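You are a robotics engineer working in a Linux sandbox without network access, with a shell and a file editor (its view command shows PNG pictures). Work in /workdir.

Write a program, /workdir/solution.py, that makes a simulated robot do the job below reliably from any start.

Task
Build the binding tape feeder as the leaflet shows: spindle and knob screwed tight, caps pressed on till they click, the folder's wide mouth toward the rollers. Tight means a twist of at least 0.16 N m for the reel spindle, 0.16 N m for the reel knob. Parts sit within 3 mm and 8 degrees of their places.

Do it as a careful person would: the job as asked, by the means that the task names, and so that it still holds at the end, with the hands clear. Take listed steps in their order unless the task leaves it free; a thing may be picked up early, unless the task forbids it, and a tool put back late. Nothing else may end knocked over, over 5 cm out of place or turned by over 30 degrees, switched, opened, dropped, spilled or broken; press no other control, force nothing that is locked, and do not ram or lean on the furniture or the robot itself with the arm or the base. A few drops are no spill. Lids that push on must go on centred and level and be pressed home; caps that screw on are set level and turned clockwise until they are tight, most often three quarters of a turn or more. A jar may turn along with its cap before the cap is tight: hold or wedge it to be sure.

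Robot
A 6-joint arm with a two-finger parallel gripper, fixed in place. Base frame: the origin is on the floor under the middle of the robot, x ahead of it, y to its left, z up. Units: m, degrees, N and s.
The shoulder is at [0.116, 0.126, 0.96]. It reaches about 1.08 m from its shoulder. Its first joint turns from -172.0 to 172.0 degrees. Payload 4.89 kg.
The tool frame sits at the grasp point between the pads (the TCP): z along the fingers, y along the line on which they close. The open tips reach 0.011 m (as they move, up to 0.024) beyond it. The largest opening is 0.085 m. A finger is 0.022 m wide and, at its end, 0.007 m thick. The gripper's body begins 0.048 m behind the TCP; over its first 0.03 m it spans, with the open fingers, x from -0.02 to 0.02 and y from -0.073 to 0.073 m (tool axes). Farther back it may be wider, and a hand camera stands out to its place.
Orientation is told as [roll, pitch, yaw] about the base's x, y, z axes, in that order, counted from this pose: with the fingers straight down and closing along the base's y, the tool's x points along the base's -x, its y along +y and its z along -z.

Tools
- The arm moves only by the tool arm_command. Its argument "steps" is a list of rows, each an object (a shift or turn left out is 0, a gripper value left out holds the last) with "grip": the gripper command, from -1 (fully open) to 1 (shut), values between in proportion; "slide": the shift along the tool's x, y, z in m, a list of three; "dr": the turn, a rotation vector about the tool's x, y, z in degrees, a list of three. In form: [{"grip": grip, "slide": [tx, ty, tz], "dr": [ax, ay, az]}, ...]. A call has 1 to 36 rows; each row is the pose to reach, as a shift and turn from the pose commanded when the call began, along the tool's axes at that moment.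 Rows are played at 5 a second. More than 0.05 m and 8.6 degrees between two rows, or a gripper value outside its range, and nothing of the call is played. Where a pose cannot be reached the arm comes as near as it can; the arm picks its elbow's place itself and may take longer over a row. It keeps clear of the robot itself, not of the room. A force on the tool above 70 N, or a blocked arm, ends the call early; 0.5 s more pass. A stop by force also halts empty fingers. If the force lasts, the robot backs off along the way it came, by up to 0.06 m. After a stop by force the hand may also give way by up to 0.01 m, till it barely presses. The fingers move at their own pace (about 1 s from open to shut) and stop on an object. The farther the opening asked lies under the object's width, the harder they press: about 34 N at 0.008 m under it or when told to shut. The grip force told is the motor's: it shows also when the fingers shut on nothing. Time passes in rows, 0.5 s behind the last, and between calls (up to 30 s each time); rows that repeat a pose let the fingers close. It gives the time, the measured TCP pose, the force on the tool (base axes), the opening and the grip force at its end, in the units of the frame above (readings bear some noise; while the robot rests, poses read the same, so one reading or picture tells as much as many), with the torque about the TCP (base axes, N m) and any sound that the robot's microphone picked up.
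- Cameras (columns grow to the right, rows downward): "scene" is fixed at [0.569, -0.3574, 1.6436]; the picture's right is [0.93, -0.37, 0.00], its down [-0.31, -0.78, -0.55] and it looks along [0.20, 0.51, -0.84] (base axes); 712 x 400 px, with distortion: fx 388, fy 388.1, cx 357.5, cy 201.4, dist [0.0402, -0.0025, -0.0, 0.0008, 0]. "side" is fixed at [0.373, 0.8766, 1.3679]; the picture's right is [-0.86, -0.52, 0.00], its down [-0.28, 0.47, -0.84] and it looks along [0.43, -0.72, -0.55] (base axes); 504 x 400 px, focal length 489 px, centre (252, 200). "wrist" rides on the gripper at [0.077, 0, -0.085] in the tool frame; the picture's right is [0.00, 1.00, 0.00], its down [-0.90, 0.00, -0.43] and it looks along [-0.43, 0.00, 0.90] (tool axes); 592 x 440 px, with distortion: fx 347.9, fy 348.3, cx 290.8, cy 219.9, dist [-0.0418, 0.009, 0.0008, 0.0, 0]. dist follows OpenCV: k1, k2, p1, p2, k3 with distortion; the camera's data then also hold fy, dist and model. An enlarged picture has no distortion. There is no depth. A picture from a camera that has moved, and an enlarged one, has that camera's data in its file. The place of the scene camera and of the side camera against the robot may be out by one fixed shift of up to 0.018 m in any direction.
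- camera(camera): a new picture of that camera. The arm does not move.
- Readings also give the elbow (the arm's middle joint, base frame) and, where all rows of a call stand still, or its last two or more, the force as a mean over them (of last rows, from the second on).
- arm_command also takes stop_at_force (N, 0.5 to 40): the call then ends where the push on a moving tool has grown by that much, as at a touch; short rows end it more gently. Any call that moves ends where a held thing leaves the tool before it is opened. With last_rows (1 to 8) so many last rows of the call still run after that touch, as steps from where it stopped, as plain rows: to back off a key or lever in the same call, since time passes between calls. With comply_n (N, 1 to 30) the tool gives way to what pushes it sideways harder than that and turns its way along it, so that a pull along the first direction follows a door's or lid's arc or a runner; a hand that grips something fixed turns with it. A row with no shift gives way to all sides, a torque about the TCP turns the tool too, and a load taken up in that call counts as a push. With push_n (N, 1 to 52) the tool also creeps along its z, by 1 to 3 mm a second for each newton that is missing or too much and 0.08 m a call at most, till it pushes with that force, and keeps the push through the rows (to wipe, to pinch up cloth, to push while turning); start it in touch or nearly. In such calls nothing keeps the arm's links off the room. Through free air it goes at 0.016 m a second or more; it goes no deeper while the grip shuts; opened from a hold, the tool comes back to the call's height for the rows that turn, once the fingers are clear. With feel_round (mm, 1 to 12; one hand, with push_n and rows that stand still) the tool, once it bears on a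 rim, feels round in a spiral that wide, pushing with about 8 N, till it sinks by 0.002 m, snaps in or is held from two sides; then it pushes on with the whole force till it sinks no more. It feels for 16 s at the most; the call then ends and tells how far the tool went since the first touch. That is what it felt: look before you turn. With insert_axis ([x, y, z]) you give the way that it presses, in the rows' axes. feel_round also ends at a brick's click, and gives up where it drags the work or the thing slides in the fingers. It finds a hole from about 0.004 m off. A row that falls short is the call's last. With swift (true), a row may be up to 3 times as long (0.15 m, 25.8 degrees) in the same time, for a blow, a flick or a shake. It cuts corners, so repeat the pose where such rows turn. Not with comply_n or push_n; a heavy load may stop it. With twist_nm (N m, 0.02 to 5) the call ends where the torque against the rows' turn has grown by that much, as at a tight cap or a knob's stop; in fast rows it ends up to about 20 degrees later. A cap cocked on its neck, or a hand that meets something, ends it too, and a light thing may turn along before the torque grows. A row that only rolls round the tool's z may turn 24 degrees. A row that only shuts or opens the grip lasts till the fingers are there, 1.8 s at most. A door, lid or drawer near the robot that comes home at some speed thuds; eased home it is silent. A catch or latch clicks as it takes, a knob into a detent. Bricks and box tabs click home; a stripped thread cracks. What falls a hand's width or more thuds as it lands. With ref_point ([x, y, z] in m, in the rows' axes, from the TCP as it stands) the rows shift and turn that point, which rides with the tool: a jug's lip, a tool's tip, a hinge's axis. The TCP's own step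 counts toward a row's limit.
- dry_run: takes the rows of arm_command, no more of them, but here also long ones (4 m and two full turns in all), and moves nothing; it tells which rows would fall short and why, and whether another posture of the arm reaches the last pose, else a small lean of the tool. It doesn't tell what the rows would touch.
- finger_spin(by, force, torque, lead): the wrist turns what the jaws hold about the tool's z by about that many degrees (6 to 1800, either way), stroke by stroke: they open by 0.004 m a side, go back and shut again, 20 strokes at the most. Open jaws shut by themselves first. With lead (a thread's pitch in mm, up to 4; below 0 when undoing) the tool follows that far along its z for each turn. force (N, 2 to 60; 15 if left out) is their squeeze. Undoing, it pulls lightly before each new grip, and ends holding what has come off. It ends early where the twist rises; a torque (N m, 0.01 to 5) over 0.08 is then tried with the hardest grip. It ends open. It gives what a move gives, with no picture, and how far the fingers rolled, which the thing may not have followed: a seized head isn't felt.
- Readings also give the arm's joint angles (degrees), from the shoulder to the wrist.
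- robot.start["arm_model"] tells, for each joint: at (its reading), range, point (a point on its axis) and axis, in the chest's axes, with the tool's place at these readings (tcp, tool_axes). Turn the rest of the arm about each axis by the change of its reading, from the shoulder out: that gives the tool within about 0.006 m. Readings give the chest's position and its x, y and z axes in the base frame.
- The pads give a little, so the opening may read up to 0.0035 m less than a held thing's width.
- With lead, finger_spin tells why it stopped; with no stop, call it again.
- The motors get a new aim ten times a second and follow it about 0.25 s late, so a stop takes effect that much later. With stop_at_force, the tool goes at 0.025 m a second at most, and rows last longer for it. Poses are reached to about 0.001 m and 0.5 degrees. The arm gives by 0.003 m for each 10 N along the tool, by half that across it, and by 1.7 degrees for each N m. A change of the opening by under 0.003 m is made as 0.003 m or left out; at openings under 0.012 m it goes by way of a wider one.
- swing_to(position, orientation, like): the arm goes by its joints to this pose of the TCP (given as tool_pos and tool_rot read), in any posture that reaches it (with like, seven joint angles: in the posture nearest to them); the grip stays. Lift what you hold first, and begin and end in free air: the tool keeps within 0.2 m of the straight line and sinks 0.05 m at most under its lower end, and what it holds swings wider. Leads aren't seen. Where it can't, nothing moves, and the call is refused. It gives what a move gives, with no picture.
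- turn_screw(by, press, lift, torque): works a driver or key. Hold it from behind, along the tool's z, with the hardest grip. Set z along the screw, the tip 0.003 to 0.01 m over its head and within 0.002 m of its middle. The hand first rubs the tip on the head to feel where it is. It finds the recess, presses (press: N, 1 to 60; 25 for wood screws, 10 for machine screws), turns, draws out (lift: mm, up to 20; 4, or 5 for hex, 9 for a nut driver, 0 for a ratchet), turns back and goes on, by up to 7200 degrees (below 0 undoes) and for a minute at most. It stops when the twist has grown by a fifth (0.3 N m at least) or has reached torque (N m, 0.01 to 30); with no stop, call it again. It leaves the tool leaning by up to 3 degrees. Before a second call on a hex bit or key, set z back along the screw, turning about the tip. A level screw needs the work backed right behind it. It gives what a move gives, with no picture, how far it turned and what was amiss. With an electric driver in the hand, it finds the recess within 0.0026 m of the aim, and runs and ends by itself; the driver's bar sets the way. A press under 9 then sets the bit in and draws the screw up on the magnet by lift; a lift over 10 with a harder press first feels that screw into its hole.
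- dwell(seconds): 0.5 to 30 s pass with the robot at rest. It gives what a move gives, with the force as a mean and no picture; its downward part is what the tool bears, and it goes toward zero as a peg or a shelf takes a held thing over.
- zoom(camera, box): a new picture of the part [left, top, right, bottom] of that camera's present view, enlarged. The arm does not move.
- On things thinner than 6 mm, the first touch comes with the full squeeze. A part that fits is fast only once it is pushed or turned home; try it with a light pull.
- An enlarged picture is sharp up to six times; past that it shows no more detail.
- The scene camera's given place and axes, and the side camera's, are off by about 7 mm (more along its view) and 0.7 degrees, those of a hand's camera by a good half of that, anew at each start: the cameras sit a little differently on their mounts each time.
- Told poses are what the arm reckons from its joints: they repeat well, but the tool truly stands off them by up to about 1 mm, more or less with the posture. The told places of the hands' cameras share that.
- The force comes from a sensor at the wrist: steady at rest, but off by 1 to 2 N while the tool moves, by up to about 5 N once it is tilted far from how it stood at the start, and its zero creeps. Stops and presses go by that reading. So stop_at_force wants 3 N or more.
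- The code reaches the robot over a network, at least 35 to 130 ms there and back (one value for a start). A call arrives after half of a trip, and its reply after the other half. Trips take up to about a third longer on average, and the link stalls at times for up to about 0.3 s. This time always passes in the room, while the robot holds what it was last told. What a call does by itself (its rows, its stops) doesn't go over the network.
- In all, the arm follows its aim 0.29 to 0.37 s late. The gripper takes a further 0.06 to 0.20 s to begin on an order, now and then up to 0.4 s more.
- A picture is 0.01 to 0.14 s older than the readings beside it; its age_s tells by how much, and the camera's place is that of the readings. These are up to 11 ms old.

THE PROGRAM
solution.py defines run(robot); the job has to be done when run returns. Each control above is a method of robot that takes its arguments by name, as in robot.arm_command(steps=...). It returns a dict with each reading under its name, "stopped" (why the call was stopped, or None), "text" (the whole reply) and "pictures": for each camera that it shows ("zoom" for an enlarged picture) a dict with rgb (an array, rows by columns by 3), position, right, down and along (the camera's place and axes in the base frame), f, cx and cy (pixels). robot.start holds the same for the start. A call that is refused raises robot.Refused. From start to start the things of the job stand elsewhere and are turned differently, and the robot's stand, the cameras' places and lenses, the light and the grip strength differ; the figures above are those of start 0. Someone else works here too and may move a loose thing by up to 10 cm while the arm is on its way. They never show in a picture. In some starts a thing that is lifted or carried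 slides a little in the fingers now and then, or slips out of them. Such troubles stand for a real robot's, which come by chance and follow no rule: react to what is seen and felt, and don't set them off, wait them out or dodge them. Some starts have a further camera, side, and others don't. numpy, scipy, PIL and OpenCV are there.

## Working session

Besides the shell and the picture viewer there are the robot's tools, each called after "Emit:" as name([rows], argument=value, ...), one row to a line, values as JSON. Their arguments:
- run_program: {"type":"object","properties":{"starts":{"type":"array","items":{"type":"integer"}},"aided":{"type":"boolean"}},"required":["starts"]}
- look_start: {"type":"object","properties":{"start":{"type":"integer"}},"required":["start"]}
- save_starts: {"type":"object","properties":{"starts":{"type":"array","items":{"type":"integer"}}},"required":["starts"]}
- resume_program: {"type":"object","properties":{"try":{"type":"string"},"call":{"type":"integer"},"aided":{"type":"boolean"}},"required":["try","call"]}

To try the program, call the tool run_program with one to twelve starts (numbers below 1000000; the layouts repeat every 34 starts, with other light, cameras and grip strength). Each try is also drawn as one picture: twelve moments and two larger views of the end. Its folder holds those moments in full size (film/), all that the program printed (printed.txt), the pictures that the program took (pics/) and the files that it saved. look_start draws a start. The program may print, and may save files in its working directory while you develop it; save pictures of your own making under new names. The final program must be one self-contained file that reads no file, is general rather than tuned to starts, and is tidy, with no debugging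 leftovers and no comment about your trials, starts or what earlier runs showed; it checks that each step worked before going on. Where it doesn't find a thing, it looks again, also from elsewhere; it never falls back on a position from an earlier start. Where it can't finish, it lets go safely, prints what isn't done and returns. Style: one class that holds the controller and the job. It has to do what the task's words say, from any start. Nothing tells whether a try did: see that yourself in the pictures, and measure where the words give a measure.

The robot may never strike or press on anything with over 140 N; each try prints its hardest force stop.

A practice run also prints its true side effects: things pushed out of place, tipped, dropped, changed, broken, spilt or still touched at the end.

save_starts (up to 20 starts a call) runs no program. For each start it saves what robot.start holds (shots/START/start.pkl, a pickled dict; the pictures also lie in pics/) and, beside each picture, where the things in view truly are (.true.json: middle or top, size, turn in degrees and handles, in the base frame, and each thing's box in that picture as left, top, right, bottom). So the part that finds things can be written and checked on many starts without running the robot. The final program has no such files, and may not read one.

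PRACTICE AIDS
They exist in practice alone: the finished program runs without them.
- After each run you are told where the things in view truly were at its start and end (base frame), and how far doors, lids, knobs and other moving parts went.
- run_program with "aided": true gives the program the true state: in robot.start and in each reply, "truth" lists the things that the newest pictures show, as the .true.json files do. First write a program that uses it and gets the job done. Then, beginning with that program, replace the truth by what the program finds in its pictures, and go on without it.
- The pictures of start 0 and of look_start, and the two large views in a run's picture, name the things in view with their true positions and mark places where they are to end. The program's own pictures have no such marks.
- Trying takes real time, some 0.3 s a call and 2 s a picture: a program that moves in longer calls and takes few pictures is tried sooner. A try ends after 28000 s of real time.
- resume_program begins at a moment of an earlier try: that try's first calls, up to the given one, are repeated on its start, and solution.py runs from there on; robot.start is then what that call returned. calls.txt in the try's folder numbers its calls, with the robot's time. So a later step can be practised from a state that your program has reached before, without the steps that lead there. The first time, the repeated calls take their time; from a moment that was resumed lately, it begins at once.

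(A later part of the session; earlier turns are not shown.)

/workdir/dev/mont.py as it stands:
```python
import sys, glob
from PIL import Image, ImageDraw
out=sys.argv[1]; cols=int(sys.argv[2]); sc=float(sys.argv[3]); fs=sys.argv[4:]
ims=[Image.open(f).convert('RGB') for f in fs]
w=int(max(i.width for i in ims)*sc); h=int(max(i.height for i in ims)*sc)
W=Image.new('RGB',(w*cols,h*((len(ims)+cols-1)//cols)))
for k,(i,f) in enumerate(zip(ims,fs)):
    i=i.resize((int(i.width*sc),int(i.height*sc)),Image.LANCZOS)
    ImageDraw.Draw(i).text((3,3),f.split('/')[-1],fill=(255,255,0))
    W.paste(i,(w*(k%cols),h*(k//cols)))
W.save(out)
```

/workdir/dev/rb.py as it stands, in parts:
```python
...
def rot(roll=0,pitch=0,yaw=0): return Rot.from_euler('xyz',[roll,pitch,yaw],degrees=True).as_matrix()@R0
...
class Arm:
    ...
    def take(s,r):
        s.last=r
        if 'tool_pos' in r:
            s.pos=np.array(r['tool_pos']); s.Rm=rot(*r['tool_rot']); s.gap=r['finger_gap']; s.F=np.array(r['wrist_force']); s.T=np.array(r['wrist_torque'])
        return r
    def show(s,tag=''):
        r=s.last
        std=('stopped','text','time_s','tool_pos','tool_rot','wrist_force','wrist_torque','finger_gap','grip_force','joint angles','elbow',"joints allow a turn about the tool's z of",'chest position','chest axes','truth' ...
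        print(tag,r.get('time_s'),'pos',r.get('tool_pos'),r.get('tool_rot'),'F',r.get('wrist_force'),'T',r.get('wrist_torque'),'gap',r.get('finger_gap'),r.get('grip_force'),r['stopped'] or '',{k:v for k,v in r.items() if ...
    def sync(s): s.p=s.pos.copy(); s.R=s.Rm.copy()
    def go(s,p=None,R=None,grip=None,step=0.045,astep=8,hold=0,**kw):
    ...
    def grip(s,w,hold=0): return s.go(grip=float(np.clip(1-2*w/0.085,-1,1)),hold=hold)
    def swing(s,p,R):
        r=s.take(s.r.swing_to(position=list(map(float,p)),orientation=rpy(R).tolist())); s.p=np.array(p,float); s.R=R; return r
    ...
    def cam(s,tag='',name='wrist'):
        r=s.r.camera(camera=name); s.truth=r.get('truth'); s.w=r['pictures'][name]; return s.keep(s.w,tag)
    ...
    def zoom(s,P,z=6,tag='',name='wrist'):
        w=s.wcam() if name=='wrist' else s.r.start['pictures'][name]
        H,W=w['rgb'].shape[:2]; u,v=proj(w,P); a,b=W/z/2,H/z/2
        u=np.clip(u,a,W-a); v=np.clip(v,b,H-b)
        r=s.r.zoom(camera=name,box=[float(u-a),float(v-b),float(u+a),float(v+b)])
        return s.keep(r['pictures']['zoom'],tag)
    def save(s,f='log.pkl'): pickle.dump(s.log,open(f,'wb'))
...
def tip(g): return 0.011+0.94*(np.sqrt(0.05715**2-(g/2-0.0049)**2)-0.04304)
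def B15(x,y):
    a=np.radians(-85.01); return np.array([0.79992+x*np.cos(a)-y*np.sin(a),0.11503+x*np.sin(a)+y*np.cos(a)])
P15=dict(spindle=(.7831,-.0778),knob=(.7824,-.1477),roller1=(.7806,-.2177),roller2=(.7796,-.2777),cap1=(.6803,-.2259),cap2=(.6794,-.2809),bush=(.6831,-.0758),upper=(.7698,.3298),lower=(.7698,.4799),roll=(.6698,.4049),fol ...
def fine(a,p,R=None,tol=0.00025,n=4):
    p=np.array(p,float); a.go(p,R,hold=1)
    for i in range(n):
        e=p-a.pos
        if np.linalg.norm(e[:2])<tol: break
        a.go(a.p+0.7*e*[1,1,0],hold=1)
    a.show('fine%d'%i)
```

Emit:
run_program(starts=[15], aided=true)

```text
start 15: the program ran to its end; ended at 226 s after 37 calls; force stops 0; side effects: none; picture: runs/007_start15/film.png
truly, at the start (base frame, m): feeder base middle [0.8, 0.115, 0.786], turned -85.0 degrees; nylon bush middle [0.683, -0.076, 0.759], turned -91.0 degrees; lower disc middle [0.77, 0.48, 0.767], turned -90.0 degrees; binding tape roll middle [0.67, 0.405, 0.765], turned -90.0 degrees; upper disc middle [0.77, 0.33, 0.762], turned -90.0 degrees; guide roller middle [0.781, -0.218, 0.768], turned -91.0 degrees; guide roller middle [0.78, -0.278, 0.768], turned -91.0 degrees; tape folder middle [0.682, -0.148, 0.779], turned -91.0 degrees; reel spindle middle [0.783, -0.078, 0.792], turned -91.0 degrees; reel knob middle [0.782, -0.148, 0.763], turned -91.0 degrees; roller cap middle [0.681, -0.226, 0.76], turned -91.0 degrees; roller cap middle [0.68, -0.281, 0.76], turned -91.0 degrees
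truly, at the end (base frame, m): feeder base middle [0.8, 0.115, 0.786], turned -85.0 degrees; nylon bush middle [0.683, -0.076, 0.759], turned -91.0 degrees; lower disc middle [0.77, 0.48, 0.767], turned -90.0 degrees; binding tape roll middle [0.67, 0.405, 0.765], turned -90.0 degrees; upper disc middle [0.77, 0.33, 0.762], turned -90.0 degrees; guide roller middle [0.781, -0.218, 0.768], turned -91.0 degrees; guide roller middle [0.78, -0.278, 0.768], turned -91.0 degrees; tape folder middle [0.682, -0.148, 0.779], turned -91.0 degrees; reel spindle middle [0.795, 0.167, 0.801], turned -91.0 degrees; reel knob middle [0.782, -0.148, 0.763], turned -91.0 degrees; roller cap middle [0.681, -0.226, 0.76], turned -91.0 degrees; roller cap middle [0.68, -0.281, 0.76], turned -91.0 degrees; tape feeder leaflet middle [1.035, 0.115, 0.883], turned -90.0 degrees; reel tray middle [0.73, 0.405, 0.756], turned -90.0 degrees; foot control middle [0.96, 0.4, 0.758], turned -90.0 degrees; sewing pedal middle [0.96, 0.407, 0.785], turned to -0.0 degrees (shut 0.0, open 11.0)
truly, parts that move: sewing pedal turns from 0 (shut) to 11 (open) degrees: -0 at the start, -0 to -0 on the way, -0 at the end
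e force on the tool changed by as much as was asked; the commanded pose now lies on the row's line, as far along as the tool got {'stopped in row 10': "the force on the tool changed by as much as was asked; the commanded pose now lies on the row's line, as far along as the tool got"}
touch 0.7547 21.4 pos [0.7299, -0.1999, 0.7788] [0.0, -0.1, 0.0] F [0.5, -0.4, 0.1] T [0.06, 0.06, 0.01] gap 0.0 26.5 stopped in row 10: the force on the tool changed by as much as was asked; the commanded pose now lies on the row's line, as far along as the tool got {'stopped in row 10': "the force on the tool changed by as much as was asked; the commanded pose now lies on the row's line, as far along as the tool got"}
fine0 27.8 pos [0.7832, -0.0779, 0.7844] [0.0, -0.2, 0.0] F [0.6, 0.0, 0.5] T [-0.01, 0.08, 0.01] gap 0.04 0.1  
gripped 29.5 pos [0.7832, -0.0779, 0.7844] [0.0, -0.2, 0.0] F [0.9, 0.0, 0.7] T [-0.03, 0.11, 0.01] gap 0.026 35.6  {'mean force': [0.69, 0.09, 0.55]}
lifted 31.3 pos [0.7828, -0.0778, 0.8599] [0.0, -0.1, 0.0] F [0.1, 0.5, -1.1] T [-0.1, 0.02, 0.0] gap 0.026 35.8  {'mean force': [-0.23, 0.44, -0.68]}
fine3 41.0 pos [0.795, 0.1666, 0.8086] [0.0, -0.1, 0.0] F [0.3, -0.4, -0.5] T [0.05, 0.03, -0.01] gap 0.026 35.7  
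down 43.7 pos [0.7951, 0.1669, 0.7996] [0.0, 0.0, 0.0] F [-0.2, 0.8, -1.1] T [-0.08, 0.11, 0.0] gap 0.026 35.8 stopped in row 11: the force on the tool changed by as much as was asked; the commanded pose now lies on the row's line, as far along as the tool got {'stopped in row 11': "the force on the tool changed by as much as was asked; the commanded pose now lies on the row's line, as far along as the tool got"}
spin 96.4 pos [0.7958, 0.1667, 0.798] [0.6, -0.2, 0.3] F [0.5, -0.2, 0.0] T [0.03, 0.07, 0.0] gap 0.0392 0.1  {'mean force': [0.3, -0.27, 0.07], 'fingers rolled': 720.0, 'strokes': 6}
spin 151.1 pos [0.7959, 0.1666, 0.7961] [0.8, 0.0, 0.5] F [0.6, 0.2, -0.2] T [-0.04, 0.09, 0.0] gap 0.0392 0.2  {'mean force': [0.52, 0.05, -0.31], 'fingers rolled': 720.0, 'strokes': 6}
spin 213.6 pos [0.7953, 0.1666, 0.795] [1.0, 0.1, 6.0] F [0.9, 0.0, -0.5] T [0.01, 0.12, 0.01] gap 0.0392 0.1 the twist at the wrist rose to the torque asked for {'mean force': [0.87, 0.16, -0.49], 'fingers rolled': 691.0, 'strokes': 7}
spin 226.1 pos [0.7952, 0.1666, 0.795] [0.8, 0.1, 6.2] F [0.6, -0.1, -0.1] T [0.02, 0.09, 0.01] gap 0.0392 0.0 the twist at the wrist rose to the torque asked for {'mean force': [0.65, -0.08, 0.02], 'fingers rolled': 0.0, 'strokes': 2}
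```

```bash
cd /workdir; cut -c1-110 runs/007_start15/printed.txt | head -4; python3 dev/mont.py dev/m.png 4 0.6 runs/007_start15/pics/0[1-9]*.png
sed -i "s/r\['stopped'\] or '',{k:v for k,v in r.items() if k not in std} or ''/(r['stopped'] or '')[:70],{k:v for k,v in r.items() if k not in std and not k.startswith('stopped')} or ''/" dev/rb.py
```

```text
touch 0.7548 6.2 pos [0.73, -0.2002, 0.7658] [0.0, -0.1, 0.0] F [1.1, 0.7, 0.7] T [-0.14, 0.14, 0.01] gap 0.08
touch 0.7549 11.2 pos [0.73, -0.1996, 0.7742] [0.0, -0.1, 0.0] F [0.9, -0.1, 1.0] T [0.02, 0.08, 0.0] gap 0.05
touch 0.7549 16.2 pos [0.7305, -0.1999, 0.7787] [0.0, -0.1, 0.0] F [0.1, -0.2, 0.4] T [0.04, 0.01, -0.01] gap 
touch 0.7547 21.4 pos [0.7299, -0.1999, 0.7788] [0.0, -0.1, 0.0] F [0.5, -0.4, 0.1] T [0.06, 0.06, 0.01] gap 0
```

View /workdir/dev/m.png

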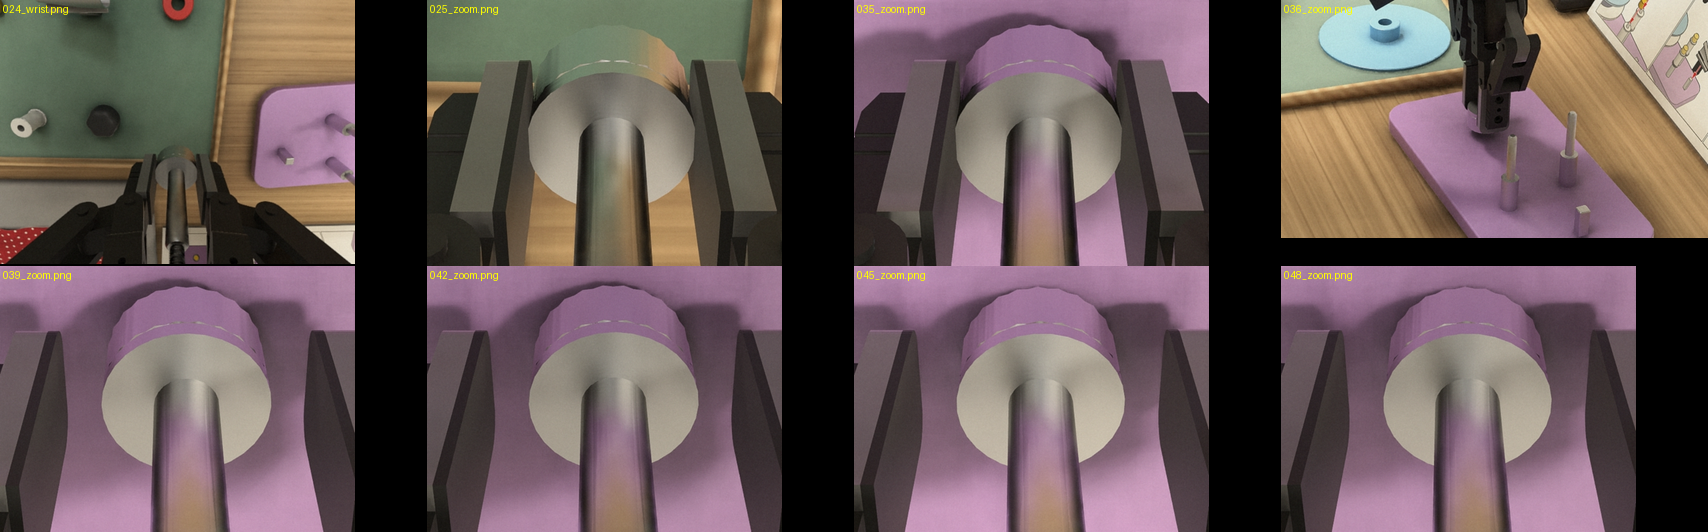

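```bash
cd /workdir; tail -3 runs/007_start15/calls.txt; cat > solution.py <<'E'
import sys; sys.path.insert(0,'/workdir/dev')
from rb import *
def run(robot):
    a=Arm(robot); H=.89
    def do(n,w,zt,S,ztop,zseat,yaw=0,yaw2=None,F=5):
        R=rot(yaw=yaw); o=tip(w)+zt
        a.go([*a.p[:2],H]); a.go([*P15[n],H],R,grip=1-2*min(.085,w+.016)/.085)
        a.go([*P15[n],.755+o],hold=1)
        a.grip(0,hold=2); a.show(n+' gripped')
        a.go([*P15[n],H],hold=1); a.zoom(a.pos-[0,0,0.02],4 if w<.03 else 2,n)
        a.go([*S,H],rot(yaw=yaw if yaw2 is None else yaw2)); fine(a,[*S,ztop+o+.004])
        a.go([*S,zseat+o-.004],stop_at_force=F,step=0.004); a.show('down: above seat %.4f'%(a.pos[2]-o-zseat))
        return o
    def rel(w):
        a.grip(min(.085,w+.012)); a.zoom(a.pos-[0,0,0.02],3); a.go([*a.p[:2],H])
    S=B15(-.052,0)
    a.go([*a.p[:2],H],rot())
    do('bush',.024,.0015,S,.838,.779); rel(.024)
    do('lower',.024,.008,S,.838,.787); rel(.024)
    do('roll',.058,.004,S,.838,.7895); rel(.058)
    do('upper',.024,.005,S,.838,.810); rel(.024)
    do('knob',.03,.004,S,.838,.825)
    for i in range(3):
        a.take(robot.finger_spin(by=1080,force=20,torque=0.25,lead=1.0)); a.show('spin'); a.sync()
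        if a.last['stopped']: break
    rel(.03)
    for n,S in (('roller1',B15(.04,-.024)),('roller2',B15(.028,.026))):
        do(n,.018,.008,S,.8215,.788,yaw=0); rel(.018)
    for n,S in (('cap1',B15(.04,-.024)),('cap2',B15(.028,.026))):
        o=do(n,.014,.002,S,.8215,.814,yaw=0)
        for f in (10,20,30):
            a.go(push_n=f,hold=6); a.show('push %d %.4f'%(f,a.pos[2]-o-.814))
        rel(.014)
    o=do('folder',.017,.005,B15(.085,.008),.784,.764,yaw=-91,yaw2=-85)
    for f in (10,20,30):
        a.go(push_n=f,hold=6); a.show('push %d %.4f'%(f,a.pos[2]-o-.764))
    rel(.017)
    a.go([.72,.115,.9],rot(0,-30,0)); a.cam(); a.zoom([.8,.115,.8],1.7); a.zoom([.8,.115,.8],5,name='scene')
    a.save()
E
```

```text
35 213.6 s zoom
36 226.1 s finger_spin
37 226.2 s zoom
```

Emit:
resume_program(try="007_start15", call=36, aided=true)

```text
start 15: the program crashed; ended at 235 s after 6 calls; force stops 0; side effects: feeder bush is still touched; picture: runs/008_start15/film.png
truly, at the start (base frame, m): feeder base middle [0.8, 0.115, 0.786], turned -85.0 degrees; nylon bush middle [0.683, -0.076, 0.759], turned -91.0 degrees; lower disc middle [0.77, 0.48, 0.767], turned -90.0 degrees; binding tape roll middle [0.67, 0.405, 0.765], turned -90.0 degrees; upper disc middle [0.77, 0.33, 0.762], turned -90.0 degrees; guide roller middle [0.781, -0.218, 0.768], turned -91.0 degrees; guide roller middle [0.78, -0.278, 0.768], turned -91.0 degrees; tape folder middle [0.682, -0.148, 0.779], turned -91.0 degrees; reel spindle middle [0.783, -0.078, 0.792], turned -91.0 degrees; reel knob middle [0.782, -0.148, 0.763], turned -91.0 degrees; roller cap middle [0.681, -0.226, 0.76], turned -91.0 degrees; roller cap middle [0.68, -0.281, 0.76], turned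 -91.0 degrees
truly, at the end (base frame, m): feeder base middle [0.8, 0.115, 0.786], turned -85.0 degrees; nylon bush middle [0.684, -0.076, 0.869], turned -91.0 degrees; lower disc middle [0.77, 0.48, 0.767], turned -90.0 degrees; binding tape roll middle [0.67, 0.405, 0.765], turned -90.0 degrees; upper disc middle [0.77, 0.33, 0.762], turned -90.0 degrees; guide roller middle [0.781, -0.218, 0.768], turned -91.0 degrees; guide roller middle [0.78, -0.278, 0.768], turned -91.0 degrees; tape folder middle [0.682, -0.15, 0.779], turned -91.0 degrees; reel spindle middle [0.795, 0.167, 0.801], turned -91.0 degrees; reel knob middle [0.782, -0.148, 0.763], turned -91.0 degrees; roller cap middle [0.681, -0.226, 0.76], turned -91.0 degrees; roller cap middle [0.68, -0.281, 0.76], turned -91.0 degrees; roller tray middle [0.726, -0.182, 0.756], turned -91.0 degrees; pressing board middle [0.985, -0.245, 0.756], turned -90.0 degrees; tape feeder leaflet middle [1.035, 0.115, 0.883], turned -90.0 degrees; dotted cotton piece middle [1.011, -0.265, 0.763], its own corners [[0.929, -0.172, 0.762], [0.927, -0.346, 0.766], [1.082, -0.353, 0.763], [1.085, -0.179, 0.762]], 100% lying open
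truly, parts that move: sewing pedal turns from 0 (shut) to 11 (open) degrees: -0 at the start, -0 to -0 on the way, -0 at the end
bush gripped 233.5 pos [0.6826, -0.076, 0.7798] [0.3, 0.0, -0.1] F [-0.3, -0.4, -0.2] T [0.04, -0.04, 0.01] gap 0.0241 35.6  {'mean force': [-0.29, 0.04, 0.52]}
Traceback (most recent call last):
  File "solution.py", line 18, in run
    do('bush',.024,.0015,S,.838,.779); rel(.024)
    ~~^^^^^^^^^^^^^^^^^^^^^^^^^^^^^^^
  File "solution.py", line 10, in do
    a.go([*P15[n],H],hold=1); a.zoom(a.pos-[0,0,0.02],4 if w<.03 else 2,n)
                              ~~~~~~^^^^^^^^^^^^^^^^^^^^^^^^^^^^^^^^^^^^^^
  File "/workdir/dev/rb.py", line 53, in zoom
    w=s.wcam() if name=='wrist' else s.r.start['pictures'][name]
      ~~~~~~^^
  File "/workdir/dev/rb.py", line 51, in wcam
    return dict(w,position=s.pos+s.Rm@CAM,right=s.Rm[:,1],down=s.Rm@d,along=s.Rm@a)
TypeError: 'NoneType' object is not iterable
```

```bash
cd /workdir; sed -i "s/def run(robot):/def run(robot):/; s/a=Arm(robot); H=.89/a=Arm(robot); H=.89; a.cam(); robot.start['pictures']['scene']=robot.camera(camera='scene')['pictures']['scene']/; s/S,.838,.779)/S,.838,.779,yaw=90)/" solution.py
```

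```text
(no output)
```

Emit:
resume_program(try="007_start15", call=36, aided=true)

```text
start 15: the program ran to its end; ended at 642 s after 172 calls; force stops 0; side effects: none; picture: runs/009_start15/film.png
truly, at the start (base frame, m): feeder base middle [0.8, 0.115, 0.786], turned -85.0 degrees; nylon bush middle [0.683, -0.076, 0.759], turned -91.0 degrees; lower disc middle [0.77, 0.48, 0.767], turned -90.0 degrees; binding tape roll middle [0.67, 0.405, 0.765], turned -90.0 degrees; upper disc middle [0.77, 0.33, 0.762], turned -90.0 degrees; guide roller middle [0.781, -0.218, 0.768], turned -91.0 degrees; guide roller middle [0.78, -0.278, 0.768], turned -91.0 degrees; tape folder middle [0.682, -0.148, 0.779], turned -91.0 degrees; reel spindle middle [0.783, -0.078, 0.792], turned -91.0 degrees; reel knob middle [0.782, -0.148, 0.763], turned -91.0 degrees; roller cap middle [0.681, -0.226, 0.76], turned -91.0 degrees; roller cap middle [0.68, -0.281, 0.76], turned -91.0 degrees
truly, at the end (base frame, m): feeder base middle [0.8, 0.116, 0.786], turned -85.0 degrees; nylon bush middle [0.795, 0.168, 0.783], turned -91.0 degrees; lower disc middle [0.795, 0.168, 0.799], turned -91.0 degrees; binding tape roll middle [0.796, 0.168, 0.8], turned -92.0 degrees; upper disc middle [0.796, 0.167, 0.818], turned -92.0 degrees; guide roller middle [0.78, 0.074, 0.801], turned -91.0 degrees; guide roller middle [0.828, 0.091, 0.801], turned -91.0 degrees; tape folder middle [0.815, 0.03, 0.788], turned -85.0 degrees; reel knob middle [0.795, 0.168, 0.836], turned 120.0 degrees; roller cap middle [0.779, 0.074, 0.82], turned -91.0 degrees; roller cap middle [0.828, 0.09, 0.82], turned -91.0 degrees; tape feeder leaflet middle [1.035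, 0.115, 0.883], turned -90.0 degrees; reel tray middle [0.73, 0.405, 0.756], turned -90.0 degrees; roller tray middle [0.724, -0.182, 0.756], turned -91.0 degrees; sewing pedal middle [0.96, 0.407, 0.785], turned to -0.0 degrees (shut 0.0, open 11.0); foot control middle [0.96, 0.4, 0.758], turned -90.0 degrees
truly, parts that move: sewing pedal turns from 0 (shut) to 11 (open) degrees: -0 at the start, -0 to -0 on the way, -0 at the end; iron heat dial turns from 0 (shut) to 270 (open) degrees: 0 at the start, 0 to 0 on the way, 0 at the end
tool changed by as much as was aske 
push 10 0.0014 572.6 pos [0.779, 0.0731, 0.8416] [-0.1, -0.1, 0.0] F [-2.7, -1.0, 9.6] T [0.17, 0.18, 0.0] gap 0.014 35.8  {'mean force': [-1.85, -0.65, 7.94], 'heard': 'snap'}
push 20 0.0014 574.7 pos [0.779, 0.0731, 0.8416] [-0.1, -0.2, 0.0] F [-5.3, -0.6, 19.5] T [0.16, 0.26, -0.01] gap 0.014 35.1  {'mean force': [-5.12, -0.67, 18.59]}
push 30 -0.0012 576.9 pos [0.7797, 0.0731, 0.839] [-0.1, -0.4, 0.0] F [-7.6, -0.3, 27.9] T [0.13, 0.21, 0.02] gap 0.014 35.4  {'mean force': [-7.44, -0.37, 27.24]}
cap2 gripped 588.6 pos [0.6802, -0.2807, 0.7791] [0.0, 0.0, 0.1] F [-2.8, 3.0, 25.1] T [0.19, 0.11, -0.03] gap 0.014 36.0  {'mean force': [-4.05, 2.61, 25.61]}
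fine3 599.4 pos [0.8286, 0.0895, 0.8395] [0.1, -0.1, 0.1] F [3.5, 1.3, 4.2] T [0.07, 0.11, 0.01] gap 0.014 36.4  
down: above seat -0.0007 600.5 pos [0.8286, 0.0895, 0.8395] [0.1, -0.1, 0.1] F [1.1, 0.0, 0.6] T [0.0, 0.13, 0.02] gap 0.014 35.7 stopped in row 3: the force on the tool changed by as much as was aske 
push 10 -0.0007 602.7 pos [0.8286, 0.0894, 0.8395] [0.3, 0.0, 0.1] F [2.0, 1.6, 11.1] T [0.06, 0.11, 0.01] gap 0.014 35.7  {'mean force': [2.35, 1.47, 9.36]}
push 20 -0.0007 604.8 pos [0.8286, 0.0894, 0.8395] [0.3, -0.1, 0.1] F [-0.8, 1.6, 20.7] T [0.06, 0.19, 0.01] gap 0.014 35.6  {'mean force': [-0.24, 1.63, 18.93]}
push 30 -0.0019 606.9 pos [0.8285, 0.0891, 0.8383] [0.3, -0.2, 0.1] F [-2.5, 1.4, 30.0] T [0.11, 0.31, 0.01] gap 0.014 36.3  {'mean force': [-2.32, 1.54, 28.07]}
folder gripped 618.0 pos [0.6815, -0.1487, 0.7793] [-0.1, -0.3, -90.9] F [-2.7, 1.4, 18.7] T [0.12, -0.03, -0.03] gap 0.0168 36.0  {'mean force': [-1.51, 0.95, 18.27]}
fine3 627.1 pos [0.8152, 0.0302, 0.8023] [-0.7, -1.2, -85.2] F [2.8, -16.2, -1.0] T [-0.33, -0.1, 0.01] gap 0.0168 36.3  
down: above seat -0.0046 629.1 pos [0.8151, 0.0298, 0.7886] [-0.4, -0.5, -85.1] F [0.8, -1.0, 0.2] T [0.11, 0.03, 0.01] gap 0.0168 35.9 stopped in row 7: the force on the tool changed by as much as was aske 
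push 10 -0.0048 631.2 pos [0.8151, 0.0297, 0.7884] [-0.3, -0.5, -85.1] F [-2.8, -0.8, 10.1] T [0.21, 0.04, 0.04] gap 0.0168 35.8  {'mean force': [-2.58, -0.91, 9.43]}
push 20 -0.0048 633.3 pos [0.8151, 0.0296, 0.7884] [-0.2, -0.3, -85.0] F [-6.0, -0.8, 20.1] T [0.29, 0.1, 0.05] gap 0.0168 36.2  {'mean force': [-5.52, -0.85, 18.53]}
push 30 -0.0049 635.4 pos [0.8151, 0.0296, 0.7883] [-0.1, -0.3, -85.0] F [-9.2, -0.6, 30.1] T [0.34, 0.19, 0.05] gap 0.0168 35.6  {'mean force': [-8.72, -0.65, 28.67]}
```

```bash
cd /workdir; sed -E 's/stopped in row ([0-9]+): the force.*aske/STOP\1/; s/\{.mean force.: /mf/' runs/009_start15/printed.txt | cut -c1-230 | head -34; f=($(ls runs/009_start15/pics/*zoom.png)); echo ${#f[@]}; python3 dev/mont.py dev/m.png 5 0.55 ${f[@]}
```

```text
bush gripped 235.1 pos [0.683, -0.076, 0.7796] [-0.1, -0.2, 90.1] F [0.3, -1.0, -0.5] T [0.12, 0.03, -0.01] gap 0.0227 35.9  mf[0.06, -0.75, -0.6]}
fine3 246.0 pos [0.7958, 0.167, 0.8668] [-0.1, -0.2, 90.0] F [0.8, -0.8, 0.3] T [0.12, 0.11, -0.01] gap 0.0227 35.6  
down: above seat -0.0005 250.4 pos [0.7951, 0.167, 0.8038] [-0.1, -0.2, 90.1] F [1.0, 0.3, 0.3] T [-0.04, 0.11, 0.02] gap 0.0227 36.1 stopped in row 17: the force on the tool changed by as much as was ask 
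lower gripped 260.4 pos [0.7712, 0.4798, 0.7865] [-0.2, -0.1, -0.3] F [0.2, 0.3, 0.6] T [-0.07, -0.01, 0.0] gap 0.0241 36.2  mf[0.24, 0.32, 0.48]}
fine1 266.5 pos [0.7954, 0.1666, 0.8733] [0.0, 0.1, -0.3] F [-0.3, -0.2, -0.8] T [0.02, -0.06, 0.01] gap 0.0241 36.2  
down: above seat 0.0294 268.9 pos [0.7964, 0.1668, 0.8482] [0.0, 0.1, -0.2] F [2.6, -0.6, -1.0] T [0.09, 0.11, -0.01] gap 0.0241 35.9 STOP9 
roll gripped 278.9 pos [0.6689, 0.4049, 0.7779] [0.0, 0.1, 0.2] F [-0.7, -0.1, -0.2] T [0.01, -0.11, -0.01] gap 0.058 35.5  mf[-0.47, -0.18, -0.05]}
fine3 288.1 pos [0.7954, 0.1663, 0.8657] [0.0, 0.1, 0.1] F [0.0, -0.4, -0.4] T [0.05, 0.01, 0.0] gap 0.058 35.3  
down: above seat 0.0001 292.0 pos [0.7945, 0.1668, 0.8129] [0.1, 0.1, 0.1] F [-0.2, 0.0, 0.1] T [-0.03, -0.08, 0.02] gap 0.058 35.9 stopped in row 15: the force on the tool changed by as much as was ask 
upper gripped 300.4 pos [0.7699, 0.3294, 0.783] [-0.1, 0.0, 0.1] F [0.6, -0.4, 0.5] T [0.05, 0.06, 0.01] gap 0.0241 35.8  mf[0.55, -0.4, 0.54]}
fine3 309.1 pos [0.7961, 0.1666, 0.8705] [-0.1, 0.0, 0.1] F [0.5, -0.8, -0.5] T [0.1, 0.06, 0.01] gap 0.0241 35.7  
down: above seat -0.0009 312.1 pos [0.7957, 0.1666, 0.8379] [-0.1, 0.0, 0.1] F [0.6, -0.2, 0.4] T [0.06, 0.09, 0.01] gap 0.0241 35.8 stopped in row 10: the force on the tool changed by as much as was ask 
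knob gripped 322.7 pos [0.781, -0.1478, 0.7828] [-0.1, 0.0, 0.1] F [0.2, 0.1, -0.2] T [-0.03, 0.02, -0.01] gap 0.03 35.7  mf[0.28, 0.15, -0.37]}
fine3 333.9 pos [0.7951, 0.1661, 0.869] [-0.1, 0.0, 0.1] F [0.9, -0.2, -0.7] T [0.03, 0.13, 0.01] gap 0.03 36.2  
down: above seat 0.0092 335.2 pos [0.7946, 0.1666, 0.8616] [-0.1, 0.1, 0.1] F [-1.2, 1.4, -0.9] T [0.08, 0.09, 0.01] gap 0.03 35.6 STOP4 
spin 402.6 pos [0.7951, 0.167, 0.8625] [-0.5, -0.2, -150.1] F [0.9, -0.5, 0.6] T [0.07, 0.12, 0.0] gap 0.0448 0.1  mf[0.91, -0.76, 0.52], 'fingers rolled': 1050.0, 'strokes': 7}
spin 468.9 pos [0.7959, 0.1667, 0.8627] [-0.1, -0.1, -149.9] F [0.5, -0.5, 0.1] T [0.07, 0.07, 0.01] gap 0.0445 0.2  mf[0.36, -0.47, 0.05], 'fingers rolled': 900.0, 'strokes': 6}
spin 506.6 pos [0.7947, 0.1663, 0.8644] [2.0, 0.5, -92.3] F [0.4, -0.7, -0.3] T [0.1, 0.05, 0.0] gap 0.0445 0.1 the twist at the wrist rose to the torque asked for mf[0.33, -0.39, 2.16], 'fingers rolled': 309.0, 'strokes': 4}
roller1 gripped 516.4 pos [0.7806, -0.2173, 0.7874] [-0.1, 0.2, 0.0] F [-0.3, -0.4, 0.0] T [0.05, -0.06, -0.01] gap 0.0179 35.9  mf[-0.25, -0.41, -0.08]}
fine3 527.7 pos [0.7806, 0.0733, 0.8579] [-0.1, 0.2, 0.0] F [0.1, -0.2, -0.1] T [0.02, 0.0, 0.0] gap 0.0179 36.0  
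down: above seat 0.0005 530.8 pos [0.7795, 0.0732, 0.8206] [-0.1, 0.2, 0.0] F [-0.2, -0.6, 0.5] T [0.08, -0.01, 0.02] gap 0.0179 36.0 stopped in row 11: the force on the tool changed by as much as was ask 
roller2 gripped 540.0 pos [0.7798, -0.2778, 0.7872] [-0.1, 0.2, 0.0] F [0.4, -0.4, -0.4] T [0.04, 0.03, 0.02] gap 0.0179 35.9  mf[0.25, -0.3, -0.39]}
fine0 545.3 pos [0.8283, 0.0896, 0.8574] [0.1, 0.0, -0.1] F [0.4, 0.1, -0.1] T [-0.02, 0.04, -0.01] gap 0.0179 35.7  
down: above seat -0.0001 548.4 pos [0.8286, 0.0895, 0.82] [0.1, 0.0, 0.0] F [0.9, -0.1, 0.6] T [0.01, 0.09, 0.0] gap 0.0179 35.7 stopped in row 11: the force on the tool changed by as much as was ask 
cap1 gripped 559.2 pos [0.6805, -0.2264, 0.7817] [-0.1, 0.0, 0.0] F [0.8, -0.7, -0.5] T [0.1, 0.09, 0.0] gap 0.014 36.0  mf[0.72, -0.62, -0.46]}
fine3 569.0 pos [0.7799, 0.073, 0.8516] [-0.1, 0.0, 0.0] F [0.8, -0.8, -0.2] T [0.09, 0.11, -0.03] gap 0.014 35.7  
down: above seat 0.0028 570.5 pos [0.7795, 0.0731, 0.843] [-0.1, 0.0, 0.0] F [0.3, -0.7, 1.0] T [0.12, 0.1, 0.0] gap 0.014 35.9 STOP4 
push 10 0.0014 572.6 pos [0.779, 0.0731, 0.8416] [-0.1, -0.1, 0.0] F [-2.7, -1.0, 9.6] T [0.17, 0.18, 0.0] gap 0.014 35.8  mf[-1.85, -0.65, 7.94], 'heard': 'snap'}
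push 20 0.0014 574.7 pos [0.779, 0.0731, 0.8416] [-0.1, -0.2, 0.0] F [-5.3, -0.6, 19.5] T [0.16, 0.26, -0.01] gap 0.014 35.1  mf[-5.12, -0.67, 18.59]}
push 30 -0.0012 576.9 pos [0.7797, 0.0731, 0.839] [-0.1, -0.4, 0.0] F [-7.6, -0.3, 27.9] T [0.13, 0.21, 0.02] gap 0.014 35.4  mf[-7.44, -0.37, 27.24]}
cap2 gripped 588.6 pos [0.6802, -0.2807, 0.7791] [0.0, 0.0, 0.1] F [-2.8, 3.0, 25.1] T [0.19, 0.11, -0.03] gap 0.014 36.0  mf[-4.05, 2.61, 25.61]}
fine3 599.4 pos [0.8286, 0.0895, 0.8395] [0.1, -0.1, 0.1] F [3.5, 1.3, 4.2] T [0.07, 0.11, 0.01] gap 0.014 36.4  
down: above seat -0.0007 600.5 pos [0.8286, 0.0895, 0.8395] [0.1, -0.1, 0.1] F [1.1, 0.0, 0.6] T [0.0, 0.13, 0.02] gap 0.014 35.7 STOP3 
push 10 -0.0007 602.7 pos [0.8286, 0.0894, 0.8395] [0.3, 0.0, 0.1] F [2.0, 1.6, 11.1] T [0.06, 0.11, 0.01] gap 0.014 35.7  mf[2.35, 1.47, 9.36]}
22
```

View /workdir/dev/m.png

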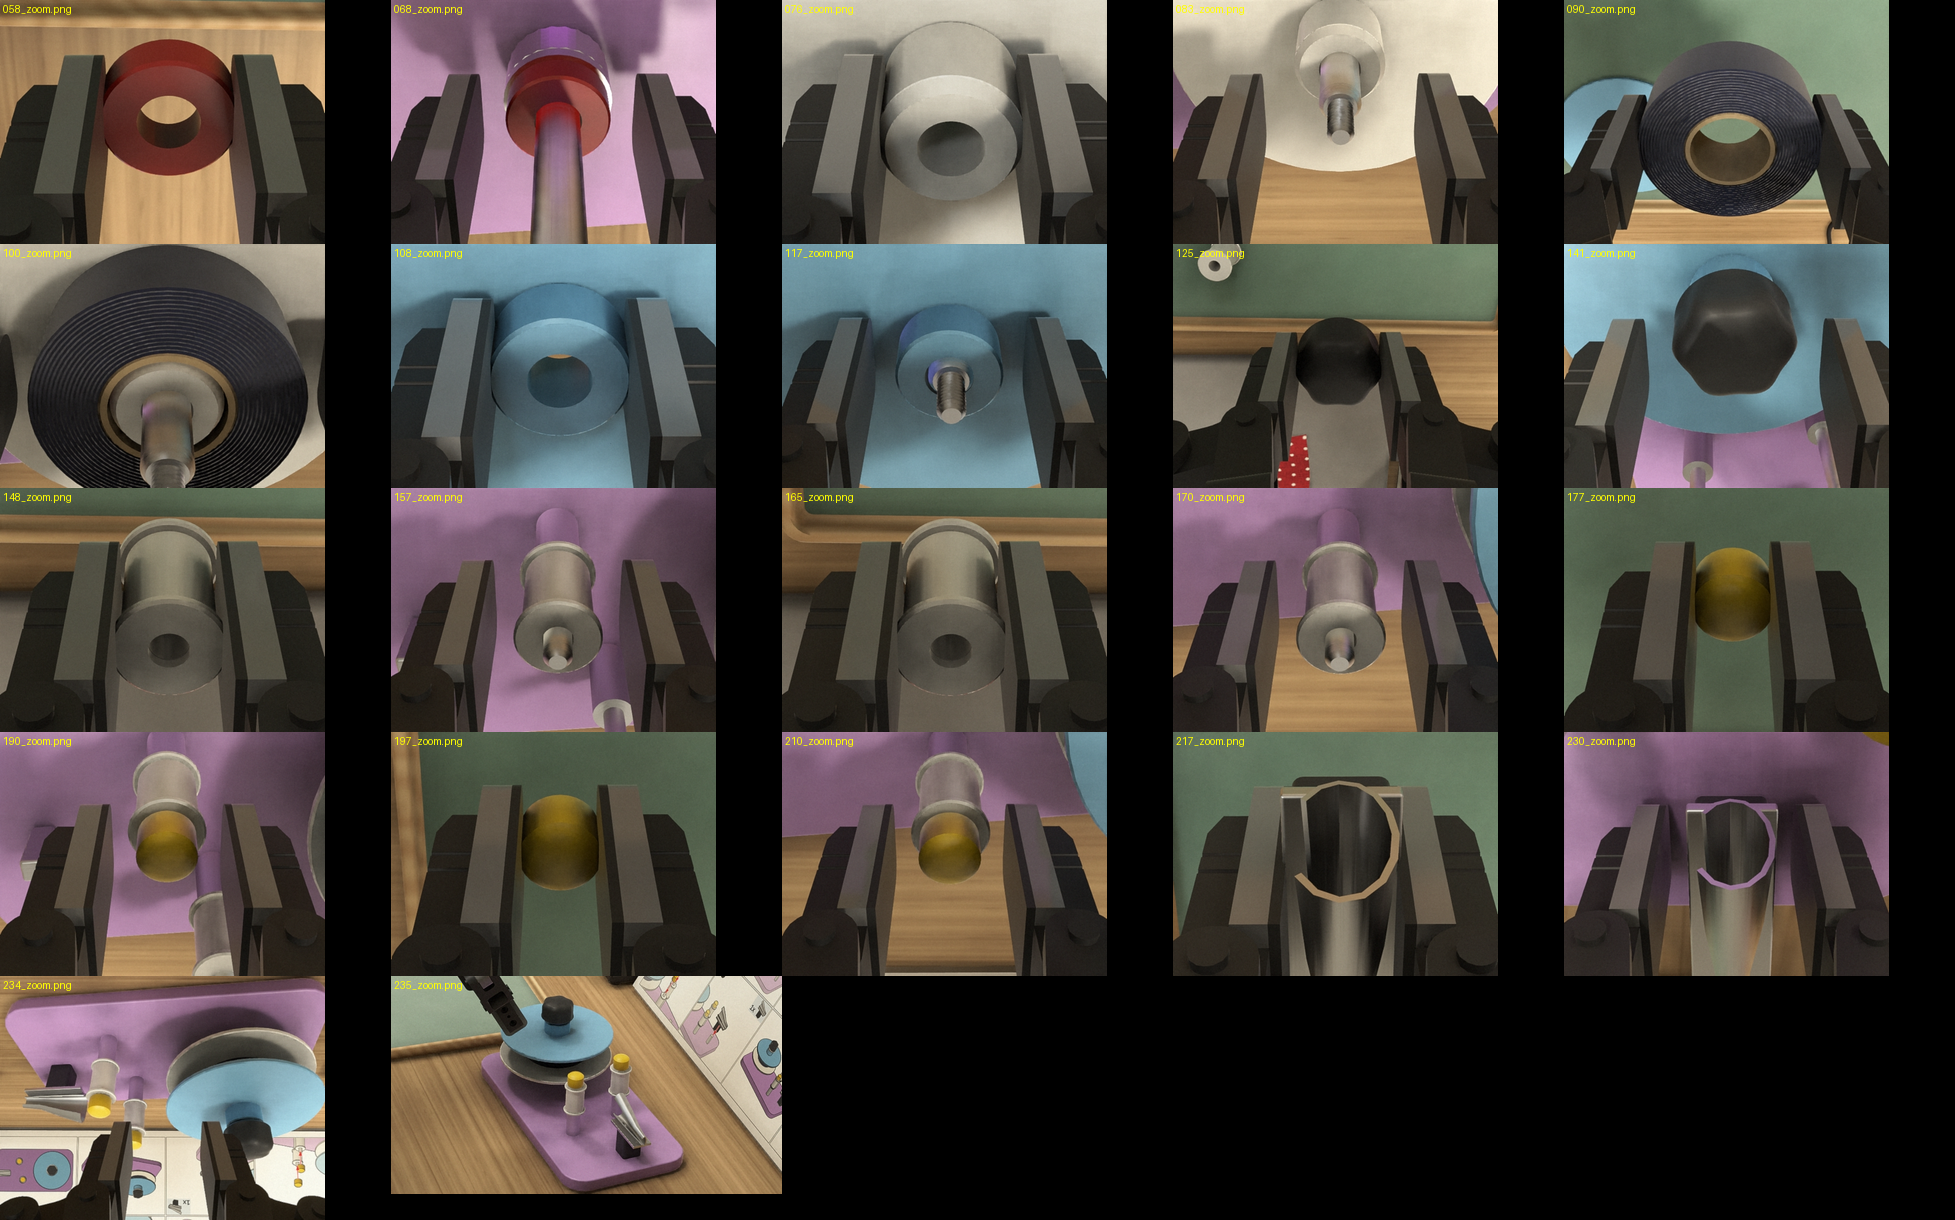

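```bash
cd /workdir
cat > solution.py <<'E'
import sys; sys.path.insert(0,'/workdir/dev')
from rb import *
def run(robot):
    a=Arm(robot); H=.89
    sd=robot.start['pictures']['side']; print(sd['position'],sd['along'])
    c=sd['position']+sd['along']*0.6
    c=np.array([.6,.1,.95]); d=c-sd['position']; yaw=np.degrees(np.arctan2(d[1],d[0])); pit=-np.degrees(np.arctan2(-d[2],np.hypot(*d[:2])))
    yaw=(yaw+90)%180-90
    a.swing(c,rot(0,0,yaw))
    for g in (.085,.04,.014):
        a.grip(g); a.zoom(c+[0,0,.05],3,'g',name='side')
    a.go(R=rot(0,0,yaw+90*(1 if yaw<0 else -1))); a.zoom(c+[0,0,.06],3,'g',name='side')
    a.swing([.8,.115,.9],rot()); 
    f=open('dead.txt','w')
    def mv(d,**k):
        a.go(a.p+d,**k); print(np.round(np.array(d)*1e3,1),np.round((a.pos-a.p)*1e3,1),a.last['tool_rot'],file=f)
    for d in [[0,0,-.01]]*3+[[0,0,.03]]+[[0,0,-.01]]*3+[[0,0,-.001]]*4+[[0,.0003,0]]*6+[[0,-.0003,0]]*6+[[.0003,0,0]]*6+[[-.0003,0,0]]*6+[[0,.01,0],[0,-.01,0]]*2+[[0,0,0]]*2: mv(d)
    for d in [[0,0,.03],[0,0,-.01],[0,0,-.01],[0,0,-.01]]: mv(d,hold=4)
    f.close()
    A=B15(.04,-.024)
    a.go([*A,.89],grip=1-2*.024/.085); a.go([*A,.770+tip(.012)]); a.grip(0,hold=2); a.show('post')
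    for i in range(3):
        a.go(a.p+[-.01,0,0],step=.002); a.show('drag')
    a.go(a.p+[-.05,0,0],step=.004); a.show('drag')
    a.grip(.024); a.go([*a.p[:2],.89])
    a.save()
E
```

```text
(no output)
```

Emit:
run_program(starts=[15])

```text
start 15: the program ran to its end; ended at 72 s after 64 calls; force stops 0; side effects: none; picture: runs/010_start15/film.png
truly, at the start (base frame, m): feeder base middle [0.8, 0.115, 0.786], turned -85.0 degrees; nylon bush middle [0.683, -0.076, 0.759], turned -91.0 degrees; lower disc middle [0.77, 0.48, 0.767], turned -90.0 degrees; binding tape roll middle [0.67, 0.405, 0.765], turned -90.0 degrees; upper disc middle [0.77, 0.33, 0.762], turned -90.0 degrees; guide roller middle [0.781, -0.218, 0.768], turned -91.0 degrees; guide roller middle [0.78, -0.278, 0.768], turned -91.0 degrees; tape folder middle [0.682, -0.148, 0.779], turned -91.0 degrees; reel spindle middle [0.783, -0.078, 0.792], turned -91.0 degrees; reel knob middle [0.782, -0.148, 0.763], turned -91.0 degrees; roller cap middle [0.681, -0.226, 0.76], turned -91.0 degrees; roller cap middle [0.68, -0.281, 0.76], turned -91.0 degrees
truly, at the end (base frame, m): feeder base middle [0.742, 0.105, 0.786], turned -106.0 degrees; nylon bush middle [0.683, -0.076, 0.759], turned -91.0 degrees; lower disc middle [0.77, 0.48, 0.767], turned -90.0 degrees; binding tape roll middle [0.67, 0.405, 0.765], turned -90.0 degrees; upper disc middle [0.77, 0.33, 0.762], turned -90.0 degrees; guide roller middle [0.781, -0.218, 0.768], turned -91.0 degrees; guide roller middle [0.78, -0.278, 0.768], turned -91.0 degrees; tape folder middle [0.682, -0.148, 0.779], turned -91.0 degrees; reel spindle middle [0.783, -0.078, 0.792], turned -91.0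 degrees; reel knob middle [0.782, -0.148, 0.763], turned -91.0 degrees; roller cap middle [0.681, -0.226, 0.76], turned -91.0 degrees; roller cap middle [0.68, -0.281, 0.76], turned -91.0 degrees; roller tray middle [0.726, -0.182, 0.756], turned -91.0 degrees; tape feeder leaflet middle [1.035, 0.115, 0.883], turned -90.0 degrees; reel tray middle [0.73, 0.405, 0.756], turned -90.0 degrees; sewing pedal middle [0.96, 0.407, 0.785], turned to -0.0 degrees (shut 0.0, open 11.0)
truly, parts that move: sewing pedal turns from 0 (shut) to 11 (open) degrees: -0 at the start, -0 to -0 on the way, -0 at the end
[ 0.3389 -0.3061  1.6237] [ 0.4245  0.3474 -0.8361]
post 60.3 pos [0.7798, 0.0731, 0.7947] [0.0, 0.0, 0.1] F [0.4, -0.8, 0.3] T [0.06, 0.05, -0.05] gap 0.012 35.6  {'mean force': [0.57, -0.39, 0.25]}
drag 62.0 pos [0.7728, 0.0736, 0.7946] [0.1, -0.5, -0.1] F [9.3, 0.4, -0.1] T [0.12, -0.2, -0.05] gap 0.012 35.9  
drag 63.8 pos [0.7631, 0.0737, 0.7946] [0.1, -0.6, 0.0] F [11.0, 1.8, 0.4] T [-0.01, -0.07, -0.07] gap 0.012 36.3  
drag 65.5 pos [0.7525, 0.074, 0.7946] [0.1, -0.6, 0.0] F [9.0, 1.5, 1.2] T [0.08, -0.14, 0.01] gap 0.012 36.0  
drag 68.8 pos [0.7039, 0.0736, 0.7948] [0.2, -0.9, -0.1] F [12.6, 1.7, -0.7] T [0.02, -0.21, -0.08] gap 0.012 35.7
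```

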